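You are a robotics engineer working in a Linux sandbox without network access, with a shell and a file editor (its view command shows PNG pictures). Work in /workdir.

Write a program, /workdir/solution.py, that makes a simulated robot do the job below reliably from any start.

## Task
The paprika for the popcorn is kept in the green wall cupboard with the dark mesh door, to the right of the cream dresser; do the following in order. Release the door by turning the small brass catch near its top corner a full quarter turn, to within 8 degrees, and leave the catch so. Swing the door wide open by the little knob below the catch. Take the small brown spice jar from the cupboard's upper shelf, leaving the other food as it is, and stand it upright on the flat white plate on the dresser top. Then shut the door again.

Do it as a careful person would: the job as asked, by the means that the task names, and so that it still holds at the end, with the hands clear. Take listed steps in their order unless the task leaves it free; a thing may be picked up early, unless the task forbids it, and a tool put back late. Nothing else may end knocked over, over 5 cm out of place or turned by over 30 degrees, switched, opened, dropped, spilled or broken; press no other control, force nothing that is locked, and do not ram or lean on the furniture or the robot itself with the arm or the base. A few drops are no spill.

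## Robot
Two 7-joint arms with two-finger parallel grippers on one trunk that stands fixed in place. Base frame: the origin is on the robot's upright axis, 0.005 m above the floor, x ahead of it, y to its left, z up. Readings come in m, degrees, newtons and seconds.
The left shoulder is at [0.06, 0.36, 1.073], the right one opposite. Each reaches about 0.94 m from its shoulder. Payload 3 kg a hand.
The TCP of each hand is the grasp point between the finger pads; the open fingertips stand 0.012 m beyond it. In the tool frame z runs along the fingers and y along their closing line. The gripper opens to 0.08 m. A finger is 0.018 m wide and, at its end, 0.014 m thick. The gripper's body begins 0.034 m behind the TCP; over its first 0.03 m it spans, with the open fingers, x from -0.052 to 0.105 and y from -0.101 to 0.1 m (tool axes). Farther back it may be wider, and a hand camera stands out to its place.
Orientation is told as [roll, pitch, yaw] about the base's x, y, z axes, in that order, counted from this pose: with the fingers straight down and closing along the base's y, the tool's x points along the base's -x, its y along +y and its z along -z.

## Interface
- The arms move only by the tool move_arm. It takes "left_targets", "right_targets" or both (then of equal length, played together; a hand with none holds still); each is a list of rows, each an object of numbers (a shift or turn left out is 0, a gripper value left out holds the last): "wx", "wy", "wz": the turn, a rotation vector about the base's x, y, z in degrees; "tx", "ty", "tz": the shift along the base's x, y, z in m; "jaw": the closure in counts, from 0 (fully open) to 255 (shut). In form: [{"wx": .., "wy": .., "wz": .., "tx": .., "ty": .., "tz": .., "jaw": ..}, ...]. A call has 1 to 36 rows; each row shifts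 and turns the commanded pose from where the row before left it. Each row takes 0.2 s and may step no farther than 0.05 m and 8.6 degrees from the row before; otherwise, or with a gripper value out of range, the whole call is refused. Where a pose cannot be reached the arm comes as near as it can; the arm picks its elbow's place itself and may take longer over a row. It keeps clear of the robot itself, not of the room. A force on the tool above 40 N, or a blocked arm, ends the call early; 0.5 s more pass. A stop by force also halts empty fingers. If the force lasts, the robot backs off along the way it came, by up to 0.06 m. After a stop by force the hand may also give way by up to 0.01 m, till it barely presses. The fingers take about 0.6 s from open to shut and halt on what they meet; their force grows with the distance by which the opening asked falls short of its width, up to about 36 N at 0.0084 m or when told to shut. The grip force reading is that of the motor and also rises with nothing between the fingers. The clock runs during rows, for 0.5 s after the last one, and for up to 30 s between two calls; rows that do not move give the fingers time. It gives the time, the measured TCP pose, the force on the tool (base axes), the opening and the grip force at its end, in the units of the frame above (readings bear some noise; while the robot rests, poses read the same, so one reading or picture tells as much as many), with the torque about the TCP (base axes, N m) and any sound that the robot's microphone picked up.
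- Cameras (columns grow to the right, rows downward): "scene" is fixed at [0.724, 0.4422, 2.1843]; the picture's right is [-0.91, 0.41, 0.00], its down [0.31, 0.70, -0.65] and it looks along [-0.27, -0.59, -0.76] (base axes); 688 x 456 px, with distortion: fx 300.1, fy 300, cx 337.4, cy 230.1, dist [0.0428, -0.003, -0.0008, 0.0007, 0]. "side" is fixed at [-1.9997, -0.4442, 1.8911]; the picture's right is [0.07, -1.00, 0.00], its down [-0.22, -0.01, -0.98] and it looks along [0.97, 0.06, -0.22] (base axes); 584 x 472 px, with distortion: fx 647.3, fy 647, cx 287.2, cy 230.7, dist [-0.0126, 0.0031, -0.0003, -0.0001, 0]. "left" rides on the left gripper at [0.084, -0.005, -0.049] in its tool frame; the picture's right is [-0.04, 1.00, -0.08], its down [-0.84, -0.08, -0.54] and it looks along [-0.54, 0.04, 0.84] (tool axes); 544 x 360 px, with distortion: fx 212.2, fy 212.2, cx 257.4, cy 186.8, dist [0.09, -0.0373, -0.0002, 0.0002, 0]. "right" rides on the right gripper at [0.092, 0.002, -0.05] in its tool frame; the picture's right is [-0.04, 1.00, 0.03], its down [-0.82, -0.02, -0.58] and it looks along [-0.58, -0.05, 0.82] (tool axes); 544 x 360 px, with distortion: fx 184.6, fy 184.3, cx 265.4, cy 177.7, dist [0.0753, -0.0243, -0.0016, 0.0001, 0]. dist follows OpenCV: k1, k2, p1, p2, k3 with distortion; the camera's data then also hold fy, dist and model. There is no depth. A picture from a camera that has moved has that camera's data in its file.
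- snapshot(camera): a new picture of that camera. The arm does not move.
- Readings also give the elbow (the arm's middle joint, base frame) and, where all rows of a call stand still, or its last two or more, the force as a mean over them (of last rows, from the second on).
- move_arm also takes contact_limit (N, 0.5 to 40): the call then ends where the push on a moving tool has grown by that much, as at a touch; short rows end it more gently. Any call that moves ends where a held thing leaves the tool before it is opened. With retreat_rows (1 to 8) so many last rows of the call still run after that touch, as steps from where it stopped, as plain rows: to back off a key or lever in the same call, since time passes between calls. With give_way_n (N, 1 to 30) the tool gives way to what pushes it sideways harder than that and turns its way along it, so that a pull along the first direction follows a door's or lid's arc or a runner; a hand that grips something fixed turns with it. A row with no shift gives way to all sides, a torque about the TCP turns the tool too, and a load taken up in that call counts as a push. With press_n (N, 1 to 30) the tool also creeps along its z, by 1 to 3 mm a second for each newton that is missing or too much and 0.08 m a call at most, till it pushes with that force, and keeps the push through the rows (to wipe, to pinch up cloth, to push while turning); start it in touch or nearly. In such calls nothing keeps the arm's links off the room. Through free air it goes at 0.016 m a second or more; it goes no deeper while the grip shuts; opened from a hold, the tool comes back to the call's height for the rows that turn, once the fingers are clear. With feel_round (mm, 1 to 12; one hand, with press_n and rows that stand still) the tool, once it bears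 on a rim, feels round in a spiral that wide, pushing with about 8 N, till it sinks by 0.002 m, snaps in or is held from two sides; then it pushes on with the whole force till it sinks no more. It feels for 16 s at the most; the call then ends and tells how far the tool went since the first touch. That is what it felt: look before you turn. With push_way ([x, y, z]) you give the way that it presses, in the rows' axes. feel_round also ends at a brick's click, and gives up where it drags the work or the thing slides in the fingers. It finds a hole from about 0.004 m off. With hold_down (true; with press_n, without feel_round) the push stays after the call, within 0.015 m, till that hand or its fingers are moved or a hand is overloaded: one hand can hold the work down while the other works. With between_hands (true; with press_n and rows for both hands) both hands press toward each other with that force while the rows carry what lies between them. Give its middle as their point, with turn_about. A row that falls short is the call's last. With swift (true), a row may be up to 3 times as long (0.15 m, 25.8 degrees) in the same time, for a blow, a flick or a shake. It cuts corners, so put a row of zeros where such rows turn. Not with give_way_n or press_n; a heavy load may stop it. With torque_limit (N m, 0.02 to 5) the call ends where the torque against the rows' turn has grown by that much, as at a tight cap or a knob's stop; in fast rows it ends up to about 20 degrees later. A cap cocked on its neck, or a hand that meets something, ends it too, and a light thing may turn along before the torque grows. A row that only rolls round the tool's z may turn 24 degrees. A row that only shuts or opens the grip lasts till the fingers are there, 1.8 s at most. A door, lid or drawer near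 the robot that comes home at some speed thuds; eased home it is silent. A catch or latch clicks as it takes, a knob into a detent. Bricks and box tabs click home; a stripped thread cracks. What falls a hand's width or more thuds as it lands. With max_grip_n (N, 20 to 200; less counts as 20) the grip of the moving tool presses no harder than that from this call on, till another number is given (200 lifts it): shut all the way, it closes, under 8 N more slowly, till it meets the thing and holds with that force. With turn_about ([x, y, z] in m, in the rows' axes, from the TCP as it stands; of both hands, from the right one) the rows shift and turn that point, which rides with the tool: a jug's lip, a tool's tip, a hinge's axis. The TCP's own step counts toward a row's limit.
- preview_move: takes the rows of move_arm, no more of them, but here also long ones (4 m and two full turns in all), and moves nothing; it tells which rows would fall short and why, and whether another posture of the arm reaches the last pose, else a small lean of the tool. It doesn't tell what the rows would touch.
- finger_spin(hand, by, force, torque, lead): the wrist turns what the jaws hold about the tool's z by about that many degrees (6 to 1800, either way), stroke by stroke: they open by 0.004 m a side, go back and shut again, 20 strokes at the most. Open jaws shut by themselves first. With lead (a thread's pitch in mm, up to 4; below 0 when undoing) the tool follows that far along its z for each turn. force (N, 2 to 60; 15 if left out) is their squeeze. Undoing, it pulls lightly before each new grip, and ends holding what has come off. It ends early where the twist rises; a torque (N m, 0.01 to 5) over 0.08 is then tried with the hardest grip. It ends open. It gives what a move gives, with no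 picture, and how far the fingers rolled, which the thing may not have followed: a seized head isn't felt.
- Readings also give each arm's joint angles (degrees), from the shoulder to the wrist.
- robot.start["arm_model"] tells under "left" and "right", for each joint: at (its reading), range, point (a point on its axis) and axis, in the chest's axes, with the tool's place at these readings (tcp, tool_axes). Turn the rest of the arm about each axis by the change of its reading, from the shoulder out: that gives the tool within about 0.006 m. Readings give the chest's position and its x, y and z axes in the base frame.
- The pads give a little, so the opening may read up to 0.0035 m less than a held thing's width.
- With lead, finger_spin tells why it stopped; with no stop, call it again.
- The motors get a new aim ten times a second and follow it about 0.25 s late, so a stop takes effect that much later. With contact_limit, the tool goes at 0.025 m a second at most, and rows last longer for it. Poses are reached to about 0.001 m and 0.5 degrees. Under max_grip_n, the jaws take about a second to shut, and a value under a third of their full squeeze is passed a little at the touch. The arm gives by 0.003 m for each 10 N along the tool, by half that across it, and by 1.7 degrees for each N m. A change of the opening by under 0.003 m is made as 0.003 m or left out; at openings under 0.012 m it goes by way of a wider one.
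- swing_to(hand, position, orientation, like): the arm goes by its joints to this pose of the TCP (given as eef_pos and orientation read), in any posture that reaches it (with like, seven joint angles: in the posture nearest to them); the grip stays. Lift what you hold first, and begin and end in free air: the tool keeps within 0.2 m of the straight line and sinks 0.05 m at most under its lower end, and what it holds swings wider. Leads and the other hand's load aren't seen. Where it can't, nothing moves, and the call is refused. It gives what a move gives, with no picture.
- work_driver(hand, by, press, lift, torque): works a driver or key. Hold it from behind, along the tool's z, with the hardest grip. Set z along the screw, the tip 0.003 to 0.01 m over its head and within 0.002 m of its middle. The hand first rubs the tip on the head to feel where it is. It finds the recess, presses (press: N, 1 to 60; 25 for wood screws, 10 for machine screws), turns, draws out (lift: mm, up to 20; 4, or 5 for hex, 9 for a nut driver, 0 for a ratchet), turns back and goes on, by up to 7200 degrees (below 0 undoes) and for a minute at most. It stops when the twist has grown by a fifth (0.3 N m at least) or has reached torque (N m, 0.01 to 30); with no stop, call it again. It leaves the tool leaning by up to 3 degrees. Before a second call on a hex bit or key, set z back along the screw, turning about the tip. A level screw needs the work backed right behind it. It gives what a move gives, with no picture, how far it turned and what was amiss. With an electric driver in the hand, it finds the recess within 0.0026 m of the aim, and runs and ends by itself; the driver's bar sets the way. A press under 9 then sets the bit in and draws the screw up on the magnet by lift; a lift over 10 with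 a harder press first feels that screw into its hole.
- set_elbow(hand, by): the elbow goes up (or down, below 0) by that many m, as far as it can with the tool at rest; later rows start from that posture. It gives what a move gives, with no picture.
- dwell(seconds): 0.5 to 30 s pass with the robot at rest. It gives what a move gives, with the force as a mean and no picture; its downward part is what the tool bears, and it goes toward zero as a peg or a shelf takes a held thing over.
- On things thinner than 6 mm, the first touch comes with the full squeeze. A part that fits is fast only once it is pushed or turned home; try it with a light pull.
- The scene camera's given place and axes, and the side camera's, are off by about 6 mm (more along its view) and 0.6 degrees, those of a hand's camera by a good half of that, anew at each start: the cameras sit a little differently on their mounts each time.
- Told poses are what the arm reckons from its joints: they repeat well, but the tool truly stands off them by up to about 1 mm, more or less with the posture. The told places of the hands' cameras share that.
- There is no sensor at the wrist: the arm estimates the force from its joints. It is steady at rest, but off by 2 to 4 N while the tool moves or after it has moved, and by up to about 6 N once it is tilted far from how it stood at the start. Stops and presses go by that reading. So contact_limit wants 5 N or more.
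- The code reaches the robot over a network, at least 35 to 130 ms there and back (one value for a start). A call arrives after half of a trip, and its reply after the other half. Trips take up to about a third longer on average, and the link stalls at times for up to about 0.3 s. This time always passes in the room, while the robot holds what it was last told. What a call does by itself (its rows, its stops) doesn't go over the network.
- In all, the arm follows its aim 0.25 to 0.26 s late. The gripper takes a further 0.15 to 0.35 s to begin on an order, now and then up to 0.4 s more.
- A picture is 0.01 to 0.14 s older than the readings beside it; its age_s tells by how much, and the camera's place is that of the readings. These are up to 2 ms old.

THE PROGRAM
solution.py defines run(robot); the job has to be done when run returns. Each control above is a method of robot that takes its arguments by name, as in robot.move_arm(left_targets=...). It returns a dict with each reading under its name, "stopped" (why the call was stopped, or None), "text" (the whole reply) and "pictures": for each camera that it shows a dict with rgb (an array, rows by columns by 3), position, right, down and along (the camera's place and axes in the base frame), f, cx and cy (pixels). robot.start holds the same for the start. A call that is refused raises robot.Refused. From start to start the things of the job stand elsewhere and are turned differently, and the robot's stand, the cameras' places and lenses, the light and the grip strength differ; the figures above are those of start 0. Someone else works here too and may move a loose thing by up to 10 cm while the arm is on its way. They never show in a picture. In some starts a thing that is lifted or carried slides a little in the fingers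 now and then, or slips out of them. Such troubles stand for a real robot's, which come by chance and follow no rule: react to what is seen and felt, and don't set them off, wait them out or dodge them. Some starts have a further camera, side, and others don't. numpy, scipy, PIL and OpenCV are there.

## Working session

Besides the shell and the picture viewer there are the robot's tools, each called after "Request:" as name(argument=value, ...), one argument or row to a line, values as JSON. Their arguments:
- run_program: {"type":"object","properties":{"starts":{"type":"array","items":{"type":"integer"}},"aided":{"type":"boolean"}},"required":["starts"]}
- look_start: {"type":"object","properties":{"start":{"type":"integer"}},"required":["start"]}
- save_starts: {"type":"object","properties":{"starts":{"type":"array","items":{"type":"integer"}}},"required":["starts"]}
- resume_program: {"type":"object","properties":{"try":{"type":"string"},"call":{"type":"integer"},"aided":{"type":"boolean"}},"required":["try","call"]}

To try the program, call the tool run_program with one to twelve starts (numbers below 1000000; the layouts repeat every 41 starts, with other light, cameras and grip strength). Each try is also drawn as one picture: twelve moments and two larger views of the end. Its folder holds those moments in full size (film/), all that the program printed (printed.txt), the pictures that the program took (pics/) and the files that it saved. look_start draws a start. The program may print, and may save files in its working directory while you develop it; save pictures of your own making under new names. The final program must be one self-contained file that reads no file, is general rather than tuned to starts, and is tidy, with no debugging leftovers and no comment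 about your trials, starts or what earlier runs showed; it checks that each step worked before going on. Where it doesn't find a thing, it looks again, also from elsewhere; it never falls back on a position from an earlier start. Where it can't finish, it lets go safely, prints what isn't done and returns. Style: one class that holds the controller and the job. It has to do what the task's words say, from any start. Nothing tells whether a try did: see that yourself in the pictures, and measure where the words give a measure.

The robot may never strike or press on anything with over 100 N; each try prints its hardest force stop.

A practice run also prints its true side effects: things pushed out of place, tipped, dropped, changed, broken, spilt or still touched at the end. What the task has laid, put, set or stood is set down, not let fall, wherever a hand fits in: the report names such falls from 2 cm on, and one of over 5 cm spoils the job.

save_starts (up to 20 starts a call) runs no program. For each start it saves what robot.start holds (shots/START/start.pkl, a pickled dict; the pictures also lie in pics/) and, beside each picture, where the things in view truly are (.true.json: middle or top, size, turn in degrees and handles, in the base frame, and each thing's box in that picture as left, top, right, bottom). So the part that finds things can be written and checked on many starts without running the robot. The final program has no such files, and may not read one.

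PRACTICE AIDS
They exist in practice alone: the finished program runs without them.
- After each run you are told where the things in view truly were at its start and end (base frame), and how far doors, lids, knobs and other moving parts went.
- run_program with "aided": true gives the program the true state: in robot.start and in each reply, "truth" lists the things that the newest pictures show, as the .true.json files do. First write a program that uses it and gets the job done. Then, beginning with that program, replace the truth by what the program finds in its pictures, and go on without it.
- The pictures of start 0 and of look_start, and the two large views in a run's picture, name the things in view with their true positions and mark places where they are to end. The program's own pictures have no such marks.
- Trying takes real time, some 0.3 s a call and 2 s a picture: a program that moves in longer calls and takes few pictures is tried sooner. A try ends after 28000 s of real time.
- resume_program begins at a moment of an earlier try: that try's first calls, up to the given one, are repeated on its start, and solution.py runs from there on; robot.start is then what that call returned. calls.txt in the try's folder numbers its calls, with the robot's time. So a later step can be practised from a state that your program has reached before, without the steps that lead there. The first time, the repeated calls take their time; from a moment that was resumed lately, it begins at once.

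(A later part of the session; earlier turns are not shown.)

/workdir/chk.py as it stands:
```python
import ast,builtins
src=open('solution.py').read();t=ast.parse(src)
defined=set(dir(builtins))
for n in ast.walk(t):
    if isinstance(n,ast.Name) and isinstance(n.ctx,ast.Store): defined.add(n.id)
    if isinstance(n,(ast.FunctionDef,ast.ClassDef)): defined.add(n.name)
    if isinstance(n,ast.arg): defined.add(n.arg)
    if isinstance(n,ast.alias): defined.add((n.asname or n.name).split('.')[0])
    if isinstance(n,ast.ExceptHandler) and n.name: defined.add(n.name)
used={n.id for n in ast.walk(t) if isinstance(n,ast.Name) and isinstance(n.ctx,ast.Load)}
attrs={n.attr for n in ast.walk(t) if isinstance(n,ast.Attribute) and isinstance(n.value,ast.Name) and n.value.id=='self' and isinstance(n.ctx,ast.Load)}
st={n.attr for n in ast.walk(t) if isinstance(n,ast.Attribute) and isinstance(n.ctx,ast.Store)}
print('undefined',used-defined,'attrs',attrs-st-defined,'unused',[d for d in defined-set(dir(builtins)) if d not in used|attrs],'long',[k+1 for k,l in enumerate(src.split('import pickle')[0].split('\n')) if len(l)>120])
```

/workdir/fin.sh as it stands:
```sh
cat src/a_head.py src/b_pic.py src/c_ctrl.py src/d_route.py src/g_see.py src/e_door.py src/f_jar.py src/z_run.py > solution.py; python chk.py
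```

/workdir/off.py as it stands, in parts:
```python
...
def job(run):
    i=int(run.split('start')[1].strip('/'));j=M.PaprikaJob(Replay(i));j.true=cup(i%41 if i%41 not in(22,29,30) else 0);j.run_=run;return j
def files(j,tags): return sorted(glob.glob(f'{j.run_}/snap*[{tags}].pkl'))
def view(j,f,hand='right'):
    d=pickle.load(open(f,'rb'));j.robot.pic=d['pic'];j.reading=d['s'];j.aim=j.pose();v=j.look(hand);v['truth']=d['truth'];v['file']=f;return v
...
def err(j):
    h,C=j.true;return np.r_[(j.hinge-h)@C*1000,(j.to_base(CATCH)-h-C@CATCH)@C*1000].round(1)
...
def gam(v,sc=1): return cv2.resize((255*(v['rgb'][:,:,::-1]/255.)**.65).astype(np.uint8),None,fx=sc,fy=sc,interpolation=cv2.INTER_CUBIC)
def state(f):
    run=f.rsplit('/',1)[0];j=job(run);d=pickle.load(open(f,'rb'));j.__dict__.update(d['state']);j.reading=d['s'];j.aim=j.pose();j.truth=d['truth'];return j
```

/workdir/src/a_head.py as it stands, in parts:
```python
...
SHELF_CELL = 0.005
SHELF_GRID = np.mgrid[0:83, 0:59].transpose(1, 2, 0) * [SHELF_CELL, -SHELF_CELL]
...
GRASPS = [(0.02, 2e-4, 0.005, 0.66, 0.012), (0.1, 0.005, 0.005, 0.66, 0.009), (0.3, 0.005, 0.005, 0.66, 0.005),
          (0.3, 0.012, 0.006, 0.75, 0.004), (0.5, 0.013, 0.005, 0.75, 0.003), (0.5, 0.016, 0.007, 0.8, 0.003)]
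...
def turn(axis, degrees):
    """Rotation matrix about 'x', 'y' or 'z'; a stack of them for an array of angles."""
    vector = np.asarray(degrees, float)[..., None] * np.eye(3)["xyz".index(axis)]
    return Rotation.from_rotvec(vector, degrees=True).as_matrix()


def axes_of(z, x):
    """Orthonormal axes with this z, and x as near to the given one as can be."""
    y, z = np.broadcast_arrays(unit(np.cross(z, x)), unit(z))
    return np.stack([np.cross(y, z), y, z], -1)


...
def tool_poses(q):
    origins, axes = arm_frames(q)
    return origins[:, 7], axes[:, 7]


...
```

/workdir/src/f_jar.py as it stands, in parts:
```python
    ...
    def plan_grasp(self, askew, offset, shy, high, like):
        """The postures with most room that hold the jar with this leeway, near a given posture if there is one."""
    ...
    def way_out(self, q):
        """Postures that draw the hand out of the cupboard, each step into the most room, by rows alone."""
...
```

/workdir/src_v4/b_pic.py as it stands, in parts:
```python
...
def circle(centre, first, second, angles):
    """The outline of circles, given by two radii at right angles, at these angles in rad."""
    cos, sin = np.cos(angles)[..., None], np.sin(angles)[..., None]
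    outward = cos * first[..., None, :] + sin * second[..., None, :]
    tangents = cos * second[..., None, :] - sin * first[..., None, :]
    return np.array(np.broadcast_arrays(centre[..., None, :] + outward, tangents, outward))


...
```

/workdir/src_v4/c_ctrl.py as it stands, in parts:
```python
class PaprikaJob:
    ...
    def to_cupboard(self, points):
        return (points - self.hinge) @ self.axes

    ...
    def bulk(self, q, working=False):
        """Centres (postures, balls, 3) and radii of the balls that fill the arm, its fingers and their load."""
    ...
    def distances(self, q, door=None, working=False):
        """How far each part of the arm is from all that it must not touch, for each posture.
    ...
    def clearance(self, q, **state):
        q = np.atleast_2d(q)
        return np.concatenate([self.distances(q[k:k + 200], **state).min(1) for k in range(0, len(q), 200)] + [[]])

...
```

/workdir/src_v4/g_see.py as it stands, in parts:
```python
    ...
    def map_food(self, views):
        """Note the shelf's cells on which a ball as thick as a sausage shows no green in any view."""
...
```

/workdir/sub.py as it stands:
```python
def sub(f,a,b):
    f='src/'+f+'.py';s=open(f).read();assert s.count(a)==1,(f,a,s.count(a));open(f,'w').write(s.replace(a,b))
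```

```bash
cd /workdir && cat src/e_door.py src/d_route.py
```

```text
    # ---------------------------------------------------------------- the catch

    def release_door(self, angle=0.0):
        """Turn the catch, thought to stand at this angle, until it is seen at the quarter turn."""
        for _ in range(4):
            angle = self.turn_catch(angle)
            if angle >= CATCH_DONE:
                return
        raise RuntimeError("the catch didn't come to the quarter turn")

    def see_catch(self):
        angle, match = self.catch_angle(self.refit_cupboard(self.look()))
        if match < 0.6:
            pose = self.pose()
            for view in self.look_from(*self.to_base(CATCH_VIEW)):
                angle, match = self.catch_angle(self.refit_cupboard(view))
            if match < 0.6 or not self.go_to(*pose):
                raise RuntimeError("the catch wasn't found")
        return min(max(angle, 0), 90)

    def turn_catch(self, angle):
        """Pinch the catch's fin and roll it from this angle to its stop. Gives the angle seen at the end.

        Where the catch is far, the hand leans towards the shoulder.
        """
        nearer = unit((self.to_cupboard(SHOULDER) - CATCH) * [1, 0, 1])
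        along_fin = turn("y", np.linspace(angle, 92, 10)) @ [-1, 0, 0]

        def move(choices):
            arc = self.to_base(CATCH + [0, 0.006 + 0.012 * np.sin(np.radians(lean)), 0] + 0.014 * along_fin)
            pointing = unit([0, -1, 0] - np.tan(np.radians(lean)) * nearer)
            rolls = [self.axes @ axes_of(pointing, np.copysign(1, choices) * way) for way in along_fin]
            back = -0.05 * self.axes @ pointing
            poses = [(arc[0] + back, rolls[0]), *zip(arc, rolls), (arc[-1] + back, rolls[-1])]
            return poses, [{"working": True}] * len(poses)

        self.set_gap(0.03)
        for lean in range(0, 31, 3):
            choices, q, _, room = self.rehearse(move, [-1], [1], 3, 0.025)
            if room[:, -1].max(initial=0) > 0.02:
                break
        best = self.best_postures(q, room[:, -1], 0.04)
        choice = choices[best[self.travel(q[best])]]
        seen = self.see_catch()
        if abs(seen - angle) > 10 or seen >= CATCH_DONE:
            return seen
        (poses, _), led_home = move(choice), False
        if self.approach(poses[:2]):
            self.set_gap(0)
            led_home = 0.003 < self.gap() < 0.02 and self.play(poses[2:-1], degrees=4) and 0.003 < self.gap() < 0.015
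            self.set_gap(0.03)
        self.shift(poses[0][0] - poses[1][0])
        seen = self.see_catch()
        return 90 if led_home and seen > 75 else seen

    def approach(self, poses):
        """Creep up to a grip. A touch just short of it does no harm, and the hand eases off it."""
        if self.play(poses, 0.01, contact_limit=12):
            return True
        return np.linalg.norm(self.aim[0] - poses[-1][0]) < 0.006 and self.shift(-0.002 * self.aim[1][:, 2])

    # ---------------------------------------------------------------- the door

    def knob_pose(self, angle, grip, back=0.0):
        """The tool's pose on the knob with the door at this angle, or so far back from it.

        A grip is the roll about the knob's axis, the hand's lean, and the lean of the way back.
        """
        rolled = self.axes @ turn("z", angle) @ turn("y", grip[..., 0])
        rotation = rolled @ turn("z", -grip[..., 1]) @ axes_of([0, -1, 0], [-1, 0, 0])
        away = (rolled @ turn("z", -grip[..., 2]))[..., 1] if angle > 45 else -rotation[..., 2]
        return self.to_base(turn("z", angle) @ KNOB) + back * away, rotation

    def plan_stroke(self, target):
        """Postures just before the knob, their grips, and how far to the target one stroke takes the door."""
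        def move(grips):
            return ([self.knob_pose(angle, grips, back) for angle, back in steps],
                    [{"door": angle, "working": back < KNOB_BACK} for angle, back in steps])

        for share, needed in ((1, 0.02), (0.96, 0.02), (0.9, 0.02), (0.6, 0.015), (0.3, 0.0)):
            end = self.door + share * (target - self.door)
            narrow, wide = sorted((self.door, end))
            steps = [(a, 0) for a in np.linspace(wide, narrow, int((wide - narrow) / 4) + 2)]
            steps = [(wide, KNOB_BACK), (wide, KNOB_BACK / 2), *steps, (narrow, KNOB_BACK / 2), (narrow, KNOB_BACK)]
            grips, first, last, room = self.rehearse(move, [-190, 0, -50], [10, 45, 80], 10, 0.033)
            if room[:, -1].max(initial=0) > needed:
                break
        q = last if target > self.door else first
        best = self.best_postures(q, room[:, -1], 0.04)
        return q[best], grips[best], end

    def stroke_door(self, target):
        """Take the knob and swing the door as far towards the target as one grip allows."""
        self.set_gap(0.055)
        q, grips, end = self.plan_stroke(target)
        grip = grips[self.travel(q)]
        if not self.see_door(self.look() if self.door else self.refit_cupboard(self.look())):
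            return
        led = False
        if self.approach([self.knob_pose(self.door, grip, back) for back in (KNOB_BACK, 0)]):
            self.set_gap(0)
            led = 0.018 < self.gap() < 0.03 and self.swing_knob(grip, end)
            self.set_gap(0.055)
        self.shift(self.knob_pose(self.door, grip, KNOB_BACK)[0] - self.knob_pose(self.door, grip)[0])
        self.see_door(self.look(), 3.0 if led else 0.5)

    def swing_knob(self, grip, end):
        """Lead the gripped knob along its arc. Tells whether it stayed in the fingers.

        The door is eased up to its stop at either end.
        """
        last = np.clip(end, 4, DOOR_WIDE - 2)
        angles = np.linspace(self.door, last, int(abs(last - self.door) / 2) + 2)[1:]
        legs = [(leg, {}) for leg in np.array_split(angles, len(angles) // 9 + 1)]
        if end < 1:
            legs.append(([2, 0, -1.5], {"step": 0.003, "contact_limit": 18}))
        elif end > DOOR_WIDE - 1:
            legs.append(([DOOR_WIDE + 1.2], {"step": 0.002, "contact_limit": 10}))
        for leg, options in legs:
            moved = self.play([self.knob_pose(angle, grip) for angle in leg], **options)
            if self.gap() < 0.015:
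                return False
            x, y, _ = self.to_cupboard(self.pose()[0])
            angle = np.degrees(np.arctan2(y, x) - np.arctan2(KNOB[1], KNOB[0]))
            home = end < 1 and (not moved or "click" in self.reading["text"])
            self.door = 0.0 if angle < (2 if home else 0) else min(angle, DOOR_WIDE)
            if not moved:
                break
        return True

    def swing_door(self, target, tolerance):
        for _ in range(6):
            if abs(self.door - target) < tolerance:
                return
            self.stroke_door(target)
        if abs(self.door - target) >= tolerance:
            raise RuntimeError(f"the door stays at {self.door:.0f} degrees")

    # ---------------------------------------------------------------- ways through free air
    # A way is an array of rows: seven joint angles, then 1 where the step to them is made
    # by set_elbow and 0 where it is made by the least joint motion, as move_arm makes it.

    def steer(self, starts, ends, needed, steps=70):
        """Head from each start for its end until something is too near. Gives ways and arrivals."""
        q, count = starts.copy(), len(starts)
        ways, length = np.zeros((count, steps, 8)), np.zeros(count, int)
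        arrived, by_elbow, live = np.zeros(count, bool), np.zeros(count, bool), np.arange(count)
        for step in range(steps):
            idle, lift, mobility = self_motion(q[live])
            rest = ends[live] - q[live]
            along = (idle * rest).sum(1)
            across = np.linalg.norm(rest - along[:, None] * idle, axis=1)
            arrived[live] = (across < 0.01) & (np.abs(along) < 0.05)
            elbow = (by_elbow[live] | (across < 0.04)) & (np.abs(lift) > 0.05)
            elbow &= np.abs(along) > np.where(by_elbow[live], 0.01, 0.05)
            change = np.zeros_like(rest)
            for halfway in (False, True):
                if halfway:
                    idle = self_motion(q[live] + change / 2)[0]
                part = (idle * rest).sum(1, keepdims=True) * idle
                change = np.where(elbow[:, None], part, rest - part)
                change /= np.maximum(1, np.maximum(sweep(change) / 0.03, np.abs(change).max(1) / 0.1))[:, None]
            moved = q[live] + change
            going = ~arrived[live] & (elbow | (across > 0.01)) & ((mobility > 0.025) | (step < 2))
            going[going] = self.clearance(moved[going]) > needed(moved[going])
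            by_elbow[live] = elbow
            live = live[going]
            if not len(live):
                break
            q[live], length[live] = moved[going], step + 1
            ways[live, step] = np.c_[q[live], by_elbow[live]]
        return [way[:n] for way, n in zip(ways, length)], arrived

    @staticmethod
    def effort(way):
        """The cost of a way up to each of its rows."""
        steps = np.diff(way, axis=0)
        return np.r_[0, np.cumsum(sweep(steps[:, :7]) + 0.05 * np.abs(steps[:, 7]))]

    def scatter(self, seeds):
        """Free postures round some seeds, half of them with the upper arm about upright."""
        q = np.clip(self.rng.normal(np.tile(seeds, (5, 1)), [1.5, .7, 1.5, .7, .5, .5, .5]), self.low, self.high)
        q[::2, 1] *= self.rng.uniform(-0.3, 0.2, len(q[::2]))
        return np.vstack([q[self.clearance(q) > 0.015], seeds])[:len(seeds)]

    def find_way(self, goals):
        """A way from here to one of the goals, by two random trees. Gives (way, goal number) or None.

        The margin that the way keeps shrinks for as long as none is found.
        """
        start = self.joints()
        ends = np.vstack([start, goals])
        at_ends = self.clearance(ends) - 0.004

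        def needed(q):
            past_door = np.minimum(1, 0.4 + 1.2 * np.abs(q[:, 1])) if self.door > 45 else 1
            return np.minimum(margin * past_door, (at_ends + 0.12 * sweep(q[:, None] - ends)).min(1))

        def extend(tree, targets, steps):
            tips = np.array([way[-1, :7] for way in tree])
            nearest = np.linalg.norm(targets[:, None] - tips, axis=2).argmin(1)
            ways, arrived = self.steer(tips[nearest], targets, needed, steps)
            whole = [np.vstack([tree[k], way]) for k, way in zip(nearest, ways)]
            for way, added in zip(whole, ways):
                tree.extend(way[:len(way) - cut] for cut in range(1, len(added), 6))
            return whole, arrived

        trees = [np.r_[start, 0][None]], [np.r_[goal, 0][None] for goal in goals]
        side, branches = 1, list(trees[1])
        for margin in np.geomspace(0.05, 0.018, 300):
            met, arrived = extend(trees[1 - side], np.array([way[-1, :7] for way in branches]), 70)
            if arrived.any():
                break
            side = 1 - side
            seeds = np.array([trees[side][k][-1, :7] for k in self.rng.integers(len(trees[side]), size=32)])
            branches, _ = extend(trees[side], self.scatter(seeds), 30)
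        else:
            return None
        joined = []
        for k in np.flatnonzero(arrived):
            out, back = (met[k], branches[k]) if side else (branches[k], met[k])
            joined.append((np.vstack([out, np.c_[back[-2::-1, :7], back[:0:-1, 7]]]), back[0, :7]))
        way, goal = min(joined, key=lambda pair: self.effort(pair[0])[-1])
        return self.shorten(way, needed), int(sweep(goals - goal).argmin())

    def shorten(self, way, needed):
        for _ in range(10):
            effort = self.effort(way)
            first, last = np.sort(self.rng.integers(len(way), size=(2, 40)), axis=0)
            worth = effort[last] - effort[first] > sweep(way[last, :7] - way[first, :7]) + 0.15
            if not worth.any():
                break
            first, last = first[worth], last[worth]
            cuts, arrived = self.steer(way[first, :7], way[last, :7], needed)
            options = [np.vstack([way[:first[k] + 1], cuts[k], way[last[k] + 1:]]) for k in np.flatnonzero(arrived)]
            best = min(options, key=lambda option: self.effort(option)[-1], default=way)
            if self.effort(best)[-1] < effort[-1] - 0.08:
                way = best
        return way

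    def row_room(self, poses):
        """The least clearance that the arm, as it really stands, would have along these tool poses."""
        return self.trace(self.joints()[None], poses, [{}] * len(poses), -1)[0][-1, 0]

    def follow(self, way):
        """Move along a way. Gives up, with the arm at rest, where the real posture would come too near.

        The posture strays most by a singularity, so it is checked just after each one too.
        """
        singular = self_motion(way[:, :7])[2] < 0.05
        breaks = np.flatnonzero((way[1:-1, 7] != way[2:, 7]) | singular[:-2] & ~singular[1:-1]) + 1
        for stretch in np.split(way[1:], breaks):
            for piece in np.array_split(stretch, len(stretch) // 16 + 1) if len(stretch) else []:
                planned = min(self.clearance(np.vstack([self.joints(), piece[:, :7]])).min(), 0.04)
                needed, poses = min(0.6 * planned, planned - 0.004), list(zip(*tool_poses(piece[:, :7])))
                self.aim = self.pose()
                if piece[0, 7]:
                    moved = self.set_elbow_like(piece[-1, :7], needed)
                else:
                    moved = self.row_room(poses) > needed and self.play(poses, 0.045, 8.0)
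                if not moved:
                    return False
        return True

    def travel(self, goals):
        """Take the arm through free air to one of these postures. Gives that one's number."""
        patience = 12
        while patience > 0 and len(goals):
            found = self.find_way(goals)
            patience -= 1 if found else 3
            if found and self.follow(found[0]):
                origins, _ = arm_frames([goals[found[1]], self.joints()])
                if np.abs(origins[0] - origins[1]).max() < 0.015 and sweep(goals[found[1]] - self.joints()) < 0.07:
                    return found[1]
        raise RuntimeError("the arm found no free way")

    def best_postures(self, q, clearance, enough, count=40):
        """Numbers of the postures with the most room, those that need the least travel first."""
        room = np.minimum(clearance, enough)
        good = np.flatnonzero((room > 0.004) & (room > 0.8 * room.max(initial=0)))
        return good[np.argsort(sweep(q[good] - self.joints()))[:count]]

    def go_to(self, position, rotation):
        """Take the tool through free air to a pose. Tells whether any posture reaches it."""
        q, _ = self.postures(position[None], rotation[None], 300)
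        room = self.clearance(q)
        best = self.best_postures(q, room, 0.05)
        if not len(best):
            return False
        self.aim = start, heading = self.pose()
        twist = turn_between(heading, rotation)
        parts = np.linspace(0, 1, int(np.linalg.norm(position - start) / 0.02 + np.linalg.norm(twist) / 0.1) + 2)
        line = [(start + t * (position - start), Rotation.from_rotvec(t * twist).as_matrix() @ heading) for t in parts]
        straight = self.trace(self.joints()[None], line, [{}] * len(line))[0][:, 0]
        if straight[-1] < max(0.85 * min(0.045, straight[0], room[best].min()), 0.004):
            self.travel(q[best])
        return self.play([(position, rotation)])
```

```bash
cd /workdir && export OMP_NUM_THREADS=1 OPENBLAS_NUM_THREADS=1 && cat lay.py | head -40; cat > q51.py <<'E'
from lay import *
import time
j=job('start39');j.hinge,j.axes=j.true;j.food=np.ones(SHELF_GRID.shape[:2]);j.door=105
c=j.to_cupboard(np.array([0.306,-0.937,1.462]));print(c)
for c in (c[:2],[0.0463,-0.1515]):
  j.jar=np.r_[c[:2],.0215,.0215*3.7]
  for rep in range(3):
    for *lee,en in GRASPS[3:]:
        t=time.process_time()
        g=j.plan_grasp(*lee,None)[:3]
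        print(rep,lee,[(j.clearance(q)[0].round(4),j.clearance(j.way_out(q)).min().round(4),np.degrees(q).round().tolist()) for q in g[:2]],round(time.process_time()-t,1))
E
python q51.py
```

```text
from off import *
import json,os
np.set_printoptions(precision=3,suppress=True,linewidth=200)
def shelf(i):
    h,C=cup(i);T=sum([json.load(open(f))['things'] for f in glob.glob(f'shots/{i}/pics/*.true.json')],[])
    for f in glob.glob(f'runs/01[4578]_start{i}/snap0*[SV].pkl'): T+=pickle.load(open(f,'rb'))['truth'] or []
    jar=next(t for t in T if t['name']=='spice jar');S={}
    for t in T:
        if t['name']=='dry salami': S[tuple(np.round(t['centre'],2))]=t
    yaw=np.degrees(np.arctan2(C[1,0],C[0,0]));taken=np.zeros(SHELF_GRID.shape[:2],bool)
    for t in S.values():
        c=((t['centre']-h)@C)[:2];a=np.radians(t['yaw']-yaw);u=np.array([np.cos(a),np.sin(a)]);d=SHELF_GRID-c;L=max(t['size'])/2-.015
        taken|=np.linalg.norm(d-np.clip(d@u,-L,L)[...,None]*u,axis=2)<.005
    r=jar['size'][0]/2
    return np.r_[((jar['centre']-h)@C)[:2],r,3.7*r],ndimage.distance_transform_edt(~taken)*SHELF_CELL,len(S)
if not os.path.exists('lay.pkl'): pickle.dump([shelf(i) for i in range(20)],open('lay.pkl','wb'))
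LAY=pickle.load(open('lay.pkl','rb'))
def setup(i,k=None):
    j=job(f'start{i}');j.hinge,j.axes=j.true;j.door=105;j.jar,j.food,_=LAY[i if k is None else k];return j
if __name__=='__main__':
    for i in range(20): j=setup(i);print(i,j.jar,LAY[i][2],j.to_cupboard(SHOULDER),np.linalg.norm(j.to_cupboard(SHOULDER)[:2]-j.jar[:2]).round(3))
[ 0.046 -0.152  0.268]
0 [0.3, 0.012, 0.006, 0.75] [(np.float64(-0.0008), np.float64(-0.0008), [10.0, 51.0, -105.0, 82.0, -27.0, 55.0, -128.0]), (np.float64(-0.0013), np.float64(-0.0013), [9.0, 53.0, -106.0, 81.0, -26.0, 56.0, -128.0])] 2.9
0 [0.5, 0.013, 0.005, 0.75] [(np.float64(0.0016), np.float64(0.0016), [11.0, 49.0, -105.0, 82.0, -23.0, 55.0, -140.0]), (np.float64(0.0013), np.float64(0.0013), [10.0, 53.0, -107.0, 83.0, -24.0, 53.0, -89.0])] 2.5
0 [0.5, 0.016, 0.007, 0.8] [(np.float64(0.0036), np.float64(0.0036), [12.0, 50.0, -107.0, 83.0, -21.0, 52.0, -145.0]), (np.float64(0.0002), np.float64(0.0002), [10.0, 52.0, -106.0, 82.0, -26.0, 53.0, -103.0])] 1.7
1 [0.3, 0.012, 0.006, 0.75] [(np.float64(-0.0007), np.float64(-0.0007), [11.0, 47.0, -102.0, 82.0, -33.0, 56.0, -125.0]), (np.float64(-0.0006), np.float64(-0.0006), [10.0, 50.0, -104.0, 82.0, -30.0, 55.0, -91.0])] 1.6
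1 [0.5, 0.013, 0.005, 0.75] [(np.float64(0.002), np.float64(0.002), [10.0, 53.0, -107.0, 82.0, -18.0, 54.0, -142.0]), (np.float64(0.0013), np.float64(0.0013), [11.0, 51.0, -105.0, 83.0, -27.0, 53.0, -87.0])] 1.8
1 [0.5, 0.016, 0.007, 0.8] [(np.float64(0.004), np.float64(0.004), [10.0, 54.0, -110.0, 83.0, -14.0, 51.0, -148.0]), (np.float64(0.0015), np.float64(0.0015), [10.0, 53.0, -107.0, 83.0, -26.0, 52.0, -86.0])] 1.8
2 [0.3, 0.012, 0.006, 0.75] [(np.float64(-0.0006), np.float64(-0.0006), [11.0, 47.0, -102.0, 82.0, -34.0, 56.0, -89.0]), (np.float64(-0.0007), np.float64(-0.0007), [10.0, 51.0, -105.0, 82.0, -29.0, 55.0, -92.0])] 1.5
2 [0.5, 0.013, 0.005, 0.75] [(np.float64(0.0023), np.float64(0.0023), [10.0, 53.0, -108.0, 82.0, -17.0, 54.0, -143.0]), (np.float64(0.0013), np.float64(0.0013), [10.0, 53.0, -107.0, 83.0, -24.0, 53.0, -89.0])] 2.3
2 [0.5, 0.016, 0.007, 0.8] [(np.float64(0.0017), np.float64(0.0017), [12.0, 48.0, -104.0, 83.0, -34.0, 54.0, -83.0]), (np.float64(0.0015), np.float64(0.0015), [10.0, 53.0, -107.0, 83.0, -27.0, 52.0, -86.0])] 1.8
0 [0.3, 0.012, 0.006, 0.75] [(np.float64(-0.0011), np.float64(-0.0011), [11.0, 47.0, -102.0, 81.0, -33.0, 57.0, -125.0]), (np.float64(-0.0015), np.float64(-0.0015), [8.0, 54.0, -106.0, 81.0, -25.0, 56.0, -93.0])] 1.5
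0 [0.5, 0.013, 0.005, 0.75] [(np.float64(0.0022), np.float64(0.0022), [10.0, 53.0, -108.0, 82.0, -16.0, 54.0, -144.0]), (np.float64(0.0011), np.float64(0.0011), [10.0, 54.0, -107.0, 83.0, -23.0, 52.0, -89.0])] 2.0
0 [0.5, 0.016, 0.007, 0.8] [(np.float64(0.0033), np.float64(0.0033), [11.0, 51.0, -108.0, 82.0, -17.0, 53.0, -147.0]), (np.float64(0.0013), np.float64(0.0013), [10.0, 54.0, -108.0, 83.0, -25.0, 52.0, -87.0])] 2.3
1 [0.3, 0.012, 0.006, 0.75] [(np.float64(-0.0016), np.float64(-0.0016), [9.0, 54.0, -107.0, 82.0, -18.0, 55.0, -98.0]), (np.float64(-0.0015), np.float64(-0.0015), [8.0, 54.0, -106.0, 81.0, -25.0, 56.0, -93.0])] 1.6
1 [0.5, 0.013, 0.005, 0.75] [(np.float64(0.0022), np.float64(0.0022), [10.0, 53.0, -108.0, 82.0, -16.0, 54.0, -144.0]), (np.float64(0.0023), np.float64(0.0023), [9.0, 54.0, -109.0, 82.0, -14.0, 54.0, -145.0])] 1.9
1 [0.5, 0.016, 0.007, 0.8] [(np.float64(0.0041), np.float64(0.0041), [11.0, 53.0, -109.0, 83.0, -15.0, 52.0, -148.0]), (np.float64(0.0015), np.float64(0.0015), [12.0, 49.0, -104.0, 83.0, -33.0, 54.0, -83.0])] 2.0
2 [0.3, 0.012, 0.006, 0.75] [(np.float64(-0.0009), np.float64(-0.0009), [11.0, 48.0, -102.0, 81.0, -34.0, 56.0, -89.0]), (np.float64(-0.001), np.float64(-0.001), [10.0, 51.0, -105.0, 82.0, -28.0, 55.0, -92.0])] 1.7
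2 [0.5, 0.013, 0.005, 0.75] [(np.float64(0.0015), np.float64(0.0015), [11.0, 48.0, -104.0, 81.0, -24.0, 56.0, -141.0]), (np.float64(0.0017), np.float64(0.0017), [10.0, 51.0, -107.0, 82.0, -20.0, 55.0, -142.0])] 2.1
2 [0.5, 0.016, 0.007, 0.8] [(np.float64(0.0004), np.float64(0.0004), [9.0, 54.0, -107.0, 82.0, -25.0, 54.0, -86.0]), (np.float64(-0.0006), np.float64(-0.0006), [9.0, 54.0, -106.0, 81.0, -25.0, 54.0, -118.0])] 1.7
```

```bash
cd /workdir && export OMP_NUM_THREADS=1 OPENBLAS_NUM_THREADS=1 && cat off.py | head -40; cat sub.py; cat q50.py; cat src/x_dev.py src/x_log.py src/x_t6.py; cat mk.sh
```

```text
import solution as M, numpy as np, pickle, glob, time, sys, re
from solution import *
from dev import cup
class Replay:
    def __init__(s,i): s.start=pickle.load(open(f'shots/{i%41}/start.pkl','rb'))
    def snapshot(s,camera): return dict(pictures={camera:s.pic})
def job(run):
    i=int(run.split('start')[1].strip('/'));j=M.PaprikaJob(Replay(i));j.true=cup(i%41 if i%41 not in(22,29,30) else 0);j.run_=run;return j
def files(j,tags): return sorted(glob.glob(f'{j.run_}/snap*[{tags}].pkl'))
def view(j,f,hand='right'):
    d=pickle.load(open(f,'rb'));j.robot.pic=d['pic'];j.reading=d['s'];j.aim=j.pose();v=j.look(hand);v['truth']=d['truth'];v['file']=f;return v
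def locate(j,fs):
    vs=[view(j,f) for f in fs];p,sc=j.spot_door(vs[0]);j.hinge,j.axes,j.mount=p[:3],turn('z',p[3]),np.zeros(6);j.sc=sc
    j.fit_cupboard(vs[:1]);return j.fit_cupboard(vs)
def err(j):
    h,C=j.true;return np.r_[(j.hinge-h)@C*1000,(j.to_base(CATCH)-h-C@CATCH)@C*1000].round(1)
import os
def ready(run):
    j=job(run);f=run+'/cal.npy'
    if not os.path.exists(f):
        locate(j,files(j,'V')+files(j,'A')[:2]+files(j,'C'));np.save(f,np.r_[j.hinge,j.axes.ravel(),j.mount])
    x=np.load(f);j.hinge,j.axes,j.mount=x[:3],x[3:12].reshape(3,3),x[12:];return j
def thing(v,name): return next((t for t in v['truth'] or [] if t['name']==name),None)
def gam(v,sc=1): return cv2.resize((255*(v['rgb'][:,:,::-1]/255.)**.65).astype(np.uint8),None,fx=sc,fy=sc,interpolation=cv2.INTER_CUBIC)
def state(f):
    run=f.rsplit('/',1)[0];j=job(run);d=pickle.load(open(f,'rb'));j.__dict__.update(d['state']);j.reading=d['s'];j.aim=j.pose();j.truth=d['truth'];return j
def sub(f,a,b):
    f='src/'+f+'.py';s=open(f).read();assert s.count(a)==1,(f,a,s.count(a));open(f,'w').write(s.replace(a,b))
from lay import *
for i in map(int,sys.argv[1:]):
    j=setup(i);print(i,j.jar,j.to_cupboard(SHOULDER))
    for d in 90,105:
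        j.door=d;*lee,en=GRASPS[-1]
        print(d,[(j.clearance(q)[0].round(4).item(),np.degrees(q).round().tolist()) for q in j.plan_grasp(*lee,None)[:2]])

class Dev(PaprikaJob):
    n=0
    def look(s,camera='right'):
        import sys
        v=super().look(camera);names=[];f=sys._getframe(1)
        while f: names.append(f.f_code.co_name);f=f.f_back
        tags=dict(find_cupboard='V',see_catch='C',stroke_door='A',survey_shelf='S',see_jar='J',see_held_jar='H',find_plate='P',leave_jar='E',withdraw='W')
        tag=next((tags[n] for n in names if n in tags),'X')
        pic={k:x for k,x in v.items() if k not in('log','hand','axes','told')};pic['rgb']=v['rgb'].astype(np.uint8);pic['position']=v['told'][0]
        pickle.dump(dict(pic=pic,cam=camera,s={k:x for k,x in s.reading.items() if k!='pictures'},truth=s.robot.all,state={k:getattr(s,k) for k in('hinge','axes','mount','door','jar','held','jar_size','food')}),open(f'snap{s.n:02d}{tag}.pkl','wb'));s.n+=1
        if tag in'JH' and s.robot.truth: t=s.robot.truth['spice jar'];print('true jar',s.to_cupboard(np.array(t['centre'])),(np.array(t['centre'])-s.pose()[0])@s.pose()[1],t.get('tilt'))
        return v
def logged(name,show):
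    f=getattr(PaprikaJob,name)
    def g(s,*a,**k):
        r=f(s,*a,**k);print(name,show(s,r));return r
    setattr(Dev,name,g)
for n_,f_ in dict(spot_door=lambda s,r:r[1].round(2),fit_cupboard=lambda s,r:f'{r:.2f} {s.hinge} {s.mount*1000}',catch_angle=lambda s,r:np.round(r,2),door_angle=lambda s,r:f'{np.round(r,2)} {s.door:.1f}',
    spot_jar=lambda s,r:r,fit_jar=lambda s,r:np.r_[r],spot_plate=lambda s,r:f'{r[1]:.2f} {r[0]}',fit_held_jar=lambda s,r:f'{r[2]:.2f} foot {r[0]-s.held[0]} swing {np.degrees(np.arccos(r[1]@s.held[1])):.0f}',
    plan_way_in=lambda s,r:f'{s.clearance(r).min():.4f} {tool_poses(r[-1])[1][0,2]}',find_way=lambda s,r:r and s.effort(r[0])[-1].round(1)).items(): logged(n_,f_)


import pickle, time
np.set_printoptions(precision=4, suppress=True, linewidth=220)
class Spy:
    def __init__(s, robot):
        s.r = robot; s.start = robot.start; s.Refused = robot.Refused; s.n = 0; s.log = []; s.truth = {t['name']: t for t in robot.start.get('truth', [])}; s.all = robot.start.get('truth')
    def __getattr__(s, name):
        def call(**k):
            d = {a: (len(b) if 'targets' in a else np.round(b).tolist() if a == 'like' else b) for a, b in k.items() if a not in ('hand', 'position', 'orientation')}
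            try: a = getattr(s.r, name)(**k)
            except s.Refused as e:
                print('  REFUSED', name, d, e); raise
            s.n += 1
            if 'time_s' in a: s.log.append((name, k, {x: y for x, y in a.items() if x.startswith(('right','time','stop'))})); pickle.dump(s.log, open('log.pkl', 'wb'))
            if a.get('truth'): s.truth.update({t['name']: t for t in a['truth']}); s.all = a['truth']
            tr = [s.truth.get(n, {}).get('now') for n in ('meat safe catch', 'meat safe door')] if s.truth else ''
            if 'time_s' in a:
                extra = [l for l in a['text'].split('\n') if not l.startswith(('left', 'right', 'chest', 'time_s'))]
                print(f"  {s.n} {name[:5]} {list(d.values())} t{a['time_s']} p{a['right_eef_pos']} q{np.round(a['right_joint angles']).astype(int).tolist()} F{a['right_wrist_force']} T{a['right_wrist_torque']} g{a['right_finger_gap']}".replace(', ', ',').replace('.0,', ','), tr, *extra)
            elif name != 'snapshot': print('  ', s.n, name, a['text'])
            return a
        return call
def run(robot):
    Dev(Spy(robot)).run();print('cpu',time.process_time());print(' '*2500)
cat src/a_head.py src/b_pic.py src/c_ctrl.py src/d_route.py src/g_see.py src/e_door.py src/f_jar.py src/x_log.py src/x_dev.py src/$1.py > solution.py
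```

```bash
cd /workdir && export OMP_NUM_THREADS=1 OPENBLAS_NUM_THREADS=1 && grep -n "def survey_shelf" -A48 src/g_see.py; cat > q52.py <<'E'
from lay import *
j=state('runs/072_start39/snap08S.pkl');print(err(j),j.food is None,j.door)
if j.food is None: j.food=np.ones(SHELF_GRID.shape[:2])
j.jar=np.r_[0.0463,-0.1515,.0215,.0215*3.7]
for rep in range(4):
    for *lee,en in GRASPS[4:]:
        g=j.plan_grasp(*lee,None)[:3]
        print(rep,lee,[(j.clearance(q)[0].round(4).item(),j.distances(q).argmin().item(),np.degrees(q).round().tolist()) for q in g[:2]])
E
python q52.py
```

```text
196:    def survey_shelf(self):
197-        """Find the jar and the other food on the upper shelf, in two views from different places."""
198-        views = []
199-        for eye, target in SHELF_VIEWS:
200-            views += self.look_from(*self.to_base([eye, target]))
201-            jar = self.spot_jar(views[-2:], *SHELF_RANGE, SHELF_TOP) if len(views) > 1 else None
202-            if jar is not None:
203-                self.jar = np.r_[jar, JAR_HEIGHT * jar[2]]
204-                self.map_food(views[-2:])
205-                return
206-        raise RuntimeError("no jar stands on the upper shelf")
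207-
208-    def see_jar(self):
209-        """Look at the jar again, and note its place if all of it shows. Tells whether it is still about there."""
210-        view = self.look()
211-        shown = project(view, self.jar_foot() + np.outer(np.linspace(0, 1.1, 8), self.jar[3] * UP))[1].mean()
212-        jar, match = self.fit_jar([view], self.jar[:2], SHELF_TOP)
213-        there = match >= shown * JAR_MATCH and (shown < 1 or np.abs(jar[:2] - self.jar[:2]).max() < 0.013)
214-        if not there:
215-            jar = self.spot_jar([view], *SHELF_RANGE, SHELF_TOP)
216-        if jar is not None and (shown == 1 or not there):
217-            self.jar = np.r_[jar, JAR_HEIGHT * jar[2]]
218-        return there
219-
220-    def jar_foot(self):
221-        return self.to_base(np.r_[self.jar[:2], SHELF_TOP])
222-
223-    def fit_held_jar(self, view):
224-        """How the jar has slid and swung between the pads, by its lid. Gives its foot, its axis and the match."""
225-        def seats(rows):
226-            axis = Rotation.from_rotvec(rows[:, 2:] @ np.eye(3)[1:], degrees=True).apply(self.held[1])
227-            return (ahead + rows[:, :1]) * np.cross(axis, [0, 1, 0]) - rows[:, 1:2] * axis, axis
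228-
229-        def match(rows):
230-            foot, axis = seats(rows)
231-            rim, _, outward = jar_outlines(view, position + foot @ rotation.T, axis @ rotation.T, self.jar_size[0])[2]
232-            (top, *sides), _ = colours(view, rim + np.multiply.outer([-0.3, -0.14, -0.06, 0.02], outward))
233-            deep, inner, outer = soft(np.linalg.norm(sides - top, axis=-1), 0.4)
234-            return (outer - np.maximum(deep, inner)).mean(1) - 0.1 * ((rows / [0.006, 1, 60, 30]) ** 2).sum(1)
235-
236-        position, rotation, _ = view["hand"]
237-        ahead = self.held[0] @ np.cross(self.held[1], [0, 1, 0])
238-        best, score = self.best_of(match, [-0.008, 0.02, -30, -18], [0.008, 0.075, 30, 18], 12000)
239-        foot, axis = seats(best[None])
240-        return foot[0], axis[0], score
241-
242-    def arm_mask(self, view):
243-        """An image that is 1 where the right arm or its load hides the room from a camera."""
244-        points, radii = self.bulk(self.joints())
[-0.7  1.6 -0.3 -0.6 -0.1 -0.3] True 105
0 [0.5, 0.013, 0.005, 0.75] [(0.002, 13, [9.0, 55.0, -109.0, 83.0, -14.0, 53.0, -145.0]), (0.0009, 104, [10.0, 55.0, -108.0, 84.0, -22.0, 52.0, -90.0])]
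0 [0.5, 0.016, 0.007, 0.8] [(0.0001, 104, [9.0, 56.0, -108.0, 83.0, -23.0, 53.0, -87.0]), (-0.0005, 13, [12.0, 47.0, -102.0, 82.0, -35.0, 55.0, -115.0])]
1 [0.5, 0.013, 0.005, 0.75] [(0.002, 13, [9.0, 55.0, -109.0, 83.0, -14.0, 53.0, -145.0]), (0.0009, 104, [10.0, 55.0, -108.0, 84.0, -22.0, 52.0, -90.0])]
1 [0.5, 0.016, 0.007, 0.8] [(0.0022, 64, [8.0, 60.0, -113.0, 84.0, -4.0, 50.0, -154.0]), (0.001, 104, [10.0, 56.0, -109.0, 84.0, -22.0, 51.0, -89.0])]
2 [0.5, 0.013, 0.005, 0.75] [(0.002, 13, [9.0, 55.0, -109.0, 83.0, -14.0, 53.0, -145.0]), (0.0009, 104, [10.0, 55.0, -108.0, 84.0, -21.0, 52.0, -90.0])]
2 [0.5, 0.016, 0.007, 0.8] [(0.0035, 13, [10.0, 55.0, -110.0, 83.0, -12.0, 51.0, -150.0]), (0.0012, 104, [12.0, 50.0, -106.0, 84.0, -30.0, 53.0, -84.0])]
3 [0.5, 0.013, 0.005, 0.75] [(0.0019, 13, [9.0, 55.0, -109.0, 82.0, -14.0, 53.0, -145.0]), (-0.0006, 63, [6.0, 65.0, -115.0, 86.0, -3.0, 48.0, -100.0])]
3 [0.5, 0.016, 0.007, 0.8] [(0.0035, 13, [10.0, 55.0, -110.0, 83.0, -12.0, 51.0, -150.0]), (-0.0009, 104, [9.0, 56.0, -108.0, 82.0, -22.0, 53.0, -105.0])]
```

```bash
cd /workdir && export OMP_NUM_THREADS=1 OPENBLAS_NUM_THREADS=1 && cat > q52.py <<'E'
from lay import *
j=state('runs/072_start39/snap08S.pkl')
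vs=[view(j,f) for f in files(j,'S')]
j.jar=np.r_[0.0463,-0.1515,.0215,.0215*3.7]
j.map_food(vs)
im=np.clip(j.food.T*3000,0,255).astype(np.uint8);im=cv2.resize(im,None,fx=6,fy=6,interpolation=0);im=cv2.cvtColor(im,cv2.COLOR_GRAY2BGR)
cv2.circle(im,(int(j.jar[0]/SHELF_CELL*6),int(-j.jar[1]/SHELF_CELL*6)),int(.0215/SHELF_CELL*6),(0,0,255),2)
im=cv2.copyMakeBorder(im,0,360-im.shape[0],0,0,0)
cv2.imwrite('v/a.png',np.hstack([gam(vs[0]),gam(vs[1]),im]))
print([ (t['name'],j.to_cupboard(np.array(t['centre'])),t['size']) for t in vs[1]['truth']])
for rep in range(4):
    for *lee,en in GRASPS[4:]:
        g=j.plan_grasp(*lee,None)[:3]
        print(rep,lee,[(j.clearance(q)[0].round(4).item(),j.clearance(j.way_out(q)).min().round(4).item(),j.distances(q).argmin().item(),np.degrees(q).round().tolist()) for q in g[:2]])
E
python q52.py
```

```text
Traceback (most recent call last):
  File "/workdir/q52.py", line 10, in <module>
    print([ (t['name'],j.to_cupboard(np.array(t['centre'])),t['size']) for t in vs[1]['truth']])
                                                            ~^^^^^^^^
KeyError: 'size'
```

View /workdir/v/a.png

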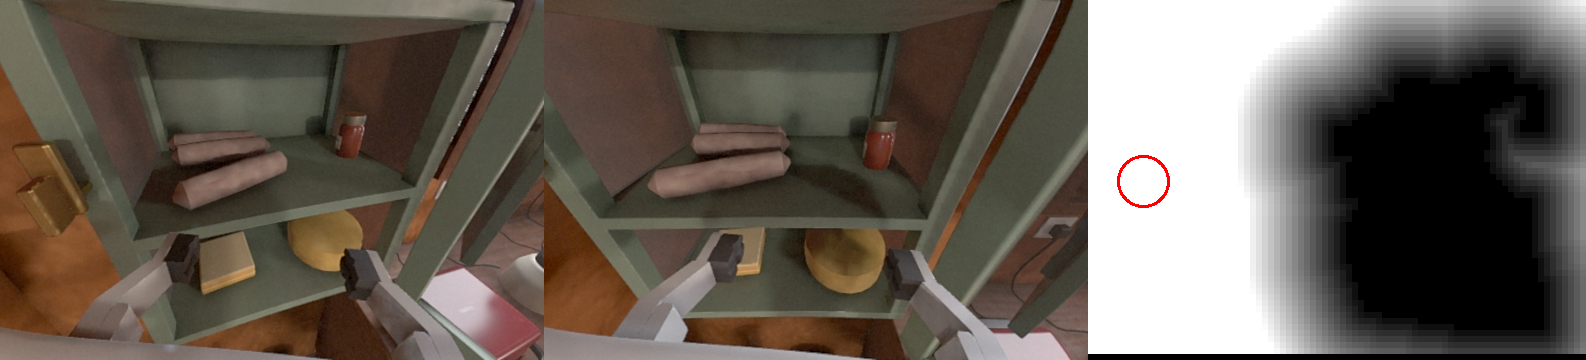

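```bash
cd /workdir && export OMP_NUM_THREADS=1 OPENBLAS_NUM_THREADS=1 && sed -i '/t\[.name.\]/d' q52.py && python q52.py
```

```text
0 [0.5, 0.013, 0.005, 0.75] [(0.0009, 0.0009, 104, [10.0, 55.0, -108.0, 84.0, -21.0, 52.0, -90.0]), (0.0009, 0.0009, 104, [10.0, 55.0, -108.0, 84.0, -21.0, 52.0, -90.0])]
0 [0.5, 0.016, 0.007, 0.8] [(0.0012, 0.0012, 104, [12.0, 48.0, -104.0, 83.0, -34.0, 54.0, -82.0]), (0.0009, 0.0009, 104, [9.0, 57.0, -110.0, 84.0, -19.0, 50.0, -90.0])]
1 [0.5, 0.013, 0.005, 0.75] [(0.0009, 0.0009, 104, [10.0, 55.0, -108.0, 84.0, -21.0, 52.0, -90.0]), (-0.0022, -0.0127, 104, [-11.0, 69.0, -128.0, 65.0, 43.0, 80.0, -121.0])]
1 [0.5, 0.016, 0.007, 0.8] [(0.0012, 0.0012, 104, [10.0, 54.0, -108.0, 84.0, -25.0, 52.0, -87.0]), (0.0013, 0.0013, 104, [12.0, 50.0, -106.0, 84.0, -30.0, 53.0, -84.0])]
2 [0.5, 0.013, 0.005, 0.75] [(0.0009, 0.0009, 104, [10.0, 55.0, -108.0, 84.0, -21.0, 52.0, -90.0]), (0.001, 0.001, 104, [12.0, 50.0, -105.0, 83.0, -29.0, 54.0, -86.0])]
2 [0.5, 0.016, 0.007, 0.8] [(0.0012, 0.0012, 104, [12.0, 50.0, -105.0, 84.0, -31.0, 53.0, -84.0]), (-0.001, -0.001, 64, [-11.0, 69.0, -128.0, 64.0, 42.0, 82.0, -113.0])]
3 [0.5, 0.013, 0.005, 0.75] [(0.0009, 0.0009, 104, [10.0, 55.0, -108.0, 84.0, -22.0, 52.0, -90.0]), (0.001, 0.001, 13, [12.0, 49.0, -104.0, 83.0, -31.0, 54.0, -85.0])]
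3 [0.5, 0.016, 0.007, 0.8] [(-0.0001, -0.0001, 104, [9.0, 56.0, -108.0, 83.0, -23.0, 54.0, -87.0]), (-0.001, -0.001, 64, [-11.0, 69.0, -128.0, 64.0, 42.0, 82.0, -113.0])]
```

```bash
cd /workdir && export OMP_NUM_THREADS=1 OPENBLAS_NUM_THREADS=1 && rm -rf src_v5 && cp -r src src_v5 && python - <<'E'
from sub import sub
sub('f_jar','''        yaw, pitch = self.rng.uniform([-70, -10], [50, 45], (600, 2)).T
        rotations = self.axes @ turn("z", yaw) @ turn("x", pitch) @ axes_of([0, -1, 0], [0, 0, 1])
''','''        yaw, pitch, roll = self.rng.uniform([-70, -10, -60 * askew], [50, 45, 60 * askew], (600, 3)).T
        rotations = self.axes @ turn("z", yaw) @ turn("x", pitch) @ turn("y", roll) @ axes_of([0, -1, 0], [0, 0, 1])
''')
E
sh fin.sh; cat >> q52.py <<'E'
like=np.radians([10.0, 55.0, -110.0, 83.0, -12.0, 51.0, -150.0])
print(j.clearance(like),j.distances(like).argmin())
g=j.plan_grasp(*GRASPS[-1][:4],like);print([(j.clearance(q)[0].round(4).item(),j.clearance(j.way_out(q)).min().round(4).item(),j.distances(q).argmin().item(),np.degrees(q).round().tolist()) for q in g[:2]])
E
python q52.py
```

```text
undefined set() attrs set() unused ['__init__', 'run', '_'] long []
0 [0.5, 0.013, 0.005, 0.75] [(0.0009, 0.0009, 104, [10.0, 55.0, -108.0, 84.0, -21.0, 52.0, -90.0]), (0.0009, 0.0009, 104, [10.0, 53.0, -107.0, 84.0, -24.0, 53.0, -89.0])]
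0 [0.5, 0.016, 0.007, 0.8] [(0.0011, 0.0011, 104, [10.0, 55.0, -108.0, 84.0, -24.0, 51.0, -87.0]), (0.0011, 0.0011, 104, [10.0, 55.0, -108.0, 84.0, -23.0, 51.0, -87.0])]
1 [0.5, 0.013, 0.005, 0.75] [(0.0005, 0.0005, 104, [9.0, 56.0, -109.0, 84.0, -17.0, 52.0, -93.0]), (-0.0022, -0.0022, 104, [-11.0, 69.0, -128.0, 65.0, 43.0, 80.0, -121.0])]
1 [0.5, 0.016, 0.007, 0.8] [(0.0011, 0.0011, 104, [10.0, 55.0, -108.0, 84.0, -24.0, 51.0, -87.0]), (0.0013, 0.0012, 104, [12.0, 48.0, -104.0, 83.0, -34.0, 54.0, -82.0])]
2 [0.5, 0.013, 0.005, 0.75] [(0.0009, 0.0009, 104, [10.0, 55.0, -108.0, 84.0, -21.0, 52.0, -90.0]), (0.0008, 0.0008, 104, [10.0, 55.0, -108.0, 84.0, -21.0, 52.0, -90.0])]
2 [0.5, 0.016, 0.007, 0.8] [(0.0011, 0.0011, 104, [10.0, 55.0, -109.0, 84.0, -23.0, 51.0, -87.0]), (-0.001, -0.001, 64, [-11.0, 69.0, -128.0, 64.0, 42.0, 82.0, -113.0])]
3 [0.5, 0.013, 0.005, 0.75] [(0.0009, 0.0009, 104, [10.0, 54.0, -108.0, 84.0, -22.0, 52.0, -90.0]), (-0.002, -0.002, 64, [-11.0, 69.0, -128.0, 63.0, 42.0, 82.0, -113.0])]
3 [0.5, 0.016, 0.007, 0.8] [(0.0011, 0.0011, 104, [10.0, 56.0, -109.0, 84.0, -23.0, 51.0, -88.0]), (-0.001, -0.001, 64, [-11.0, 69.0, -128.0, 64.0, 42.0, 82.0, -113.0])]
[-0.061] 78
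[(-0.0319, -0.0341, 114, [3.0, 45.0, -104.0, 68.0, 8.0, 74.0, -156.0])]
```

```bash
cd /workdir && export OMP_NUM_THREADS=1 OPENBLAS_NUM_THREADS=1 && cat > q53.py <<'E'
from lay import *
j=state('runs/072_start39/snap08S.pkl')
vs=[view(j,f) for f in files(j,'S')]
j.jar=np.r_[0.0463,-0.1515,.0215,.0215*3.7]
j.map_food(vs)
yaw=np.degrees(np.arctan2(j.axes[1,0],j.axes[0,0]))
for t in vs[1]['truth']:
    if 'salami' in t['name']: print(j.to_cupboard(np.array(t['centre'])),t['size'],t['yaw']-yaw)
for like in np.radians([[10.0, 55.0, -110.0, 83.0, -12.0, 51.0, -150.0],[10.0, 55.0, -108.0, 84.0, -24.0, 51.0, -87.0]]):
    if like[6]>-2: like=j.plan_grasp(*GRASPS[-1][:4],like)[0]
    p,r=j.bulk(like);d=j.distances(like)[0];P=j.to_cupboard(p)[0]
    for k in np.argsort(d)[:12]: print(k,np.r_[j.ball_frame,[7]*20][k],P[k],r[k],d[k].round(4))
    print(j.to_cupboard(tool_poses(like)[0]),j.axes.T@tool_poses(like)[1][0])
E
python q53.py
```

```text
[ 0.276 -0.088  0.25 ] [0.178, 0.043, 0.043] -160.5679529641275
[ 0.288 -0.188  0.25 ] [0.178, 0.043, 0.043] 180.4320470358725
[ 0.301 -0.24   0.25 ] [0.178, 0.043, 0.043] 181.4320470358725
78 7 [ 0.193 -0.1    0.264] 0.026 -0.0607
113 7 [ 0.188 -0.133  0.252] 0.012 -0.0325
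77 7 [ 0.183 -0.091  0.272] 0.026 -0.0298
119 7 [ 0.172 -0.138  0.256] 0.024 -0.0218
112 7 [ 0.181 -0.142  0.251] 0.012 -0.0111
133 7 [ 0.028 -0.132  0.313] 0.009 -0.0048
76 7 [ 0.172 -0.081  0.28 ] 0.026 0.0019
13 1 [-0.079  0.444 -0.025] 0.063 0.0031
79 7 [ 0.152 -0.164  0.243] 0.013 0.0039
64 4 [0.176 0.031 0.19 ] 0.051 0.0047
63 4 [0.164 0.039 0.214] 0.051 0.0075
134 7 [ 0.03  -0.134  0.318] 0.009 0.0082
[[ 0.064 -0.155  0.292]] [[ 0.346 -0.682 -0.645]
 [-0.365  0.535 -0.762]
 [ 0.864  0.499 -0.063]]
104 7 [ 0.028 -0.065  0.261] 0.013 0.0012
133 7 [ 0.023 -0.131  0.27 ] 0.009 0.0021
134 7 [ 0.021 -0.129  0.275] 0.009 0.0026
63 4 [0.155 0.032 0.198] 0.051 0.0028
13 1 [-0.079  0.444 -0.025] 0.063 0.0028
114 7 [ 0.038 -0.056  0.251] 0.012 0.0033
121 7 [ 0.06  -0.049  0.255] 0.024 0.0055
91 7 [ 0.033 -0.071  0.245] 0.013 0.0073
73 5 [ 0.193 -0.018  0.281] 0.045 0.0085
64 4 [0.161 0.023 0.172] 0.051 0.009
75 5 [ 0.153 -0.059  0.284] 0.045 0.0092
127 7 [ 0.11  -0.112  0.246] 0.013 0.0099
[[ 0.057 -0.156  0.291]] [[-0.259 -0.667 -0.699]
 [ 0.319  0.624 -0.714]
 [ 0.912 -0.407  0.052]]
```

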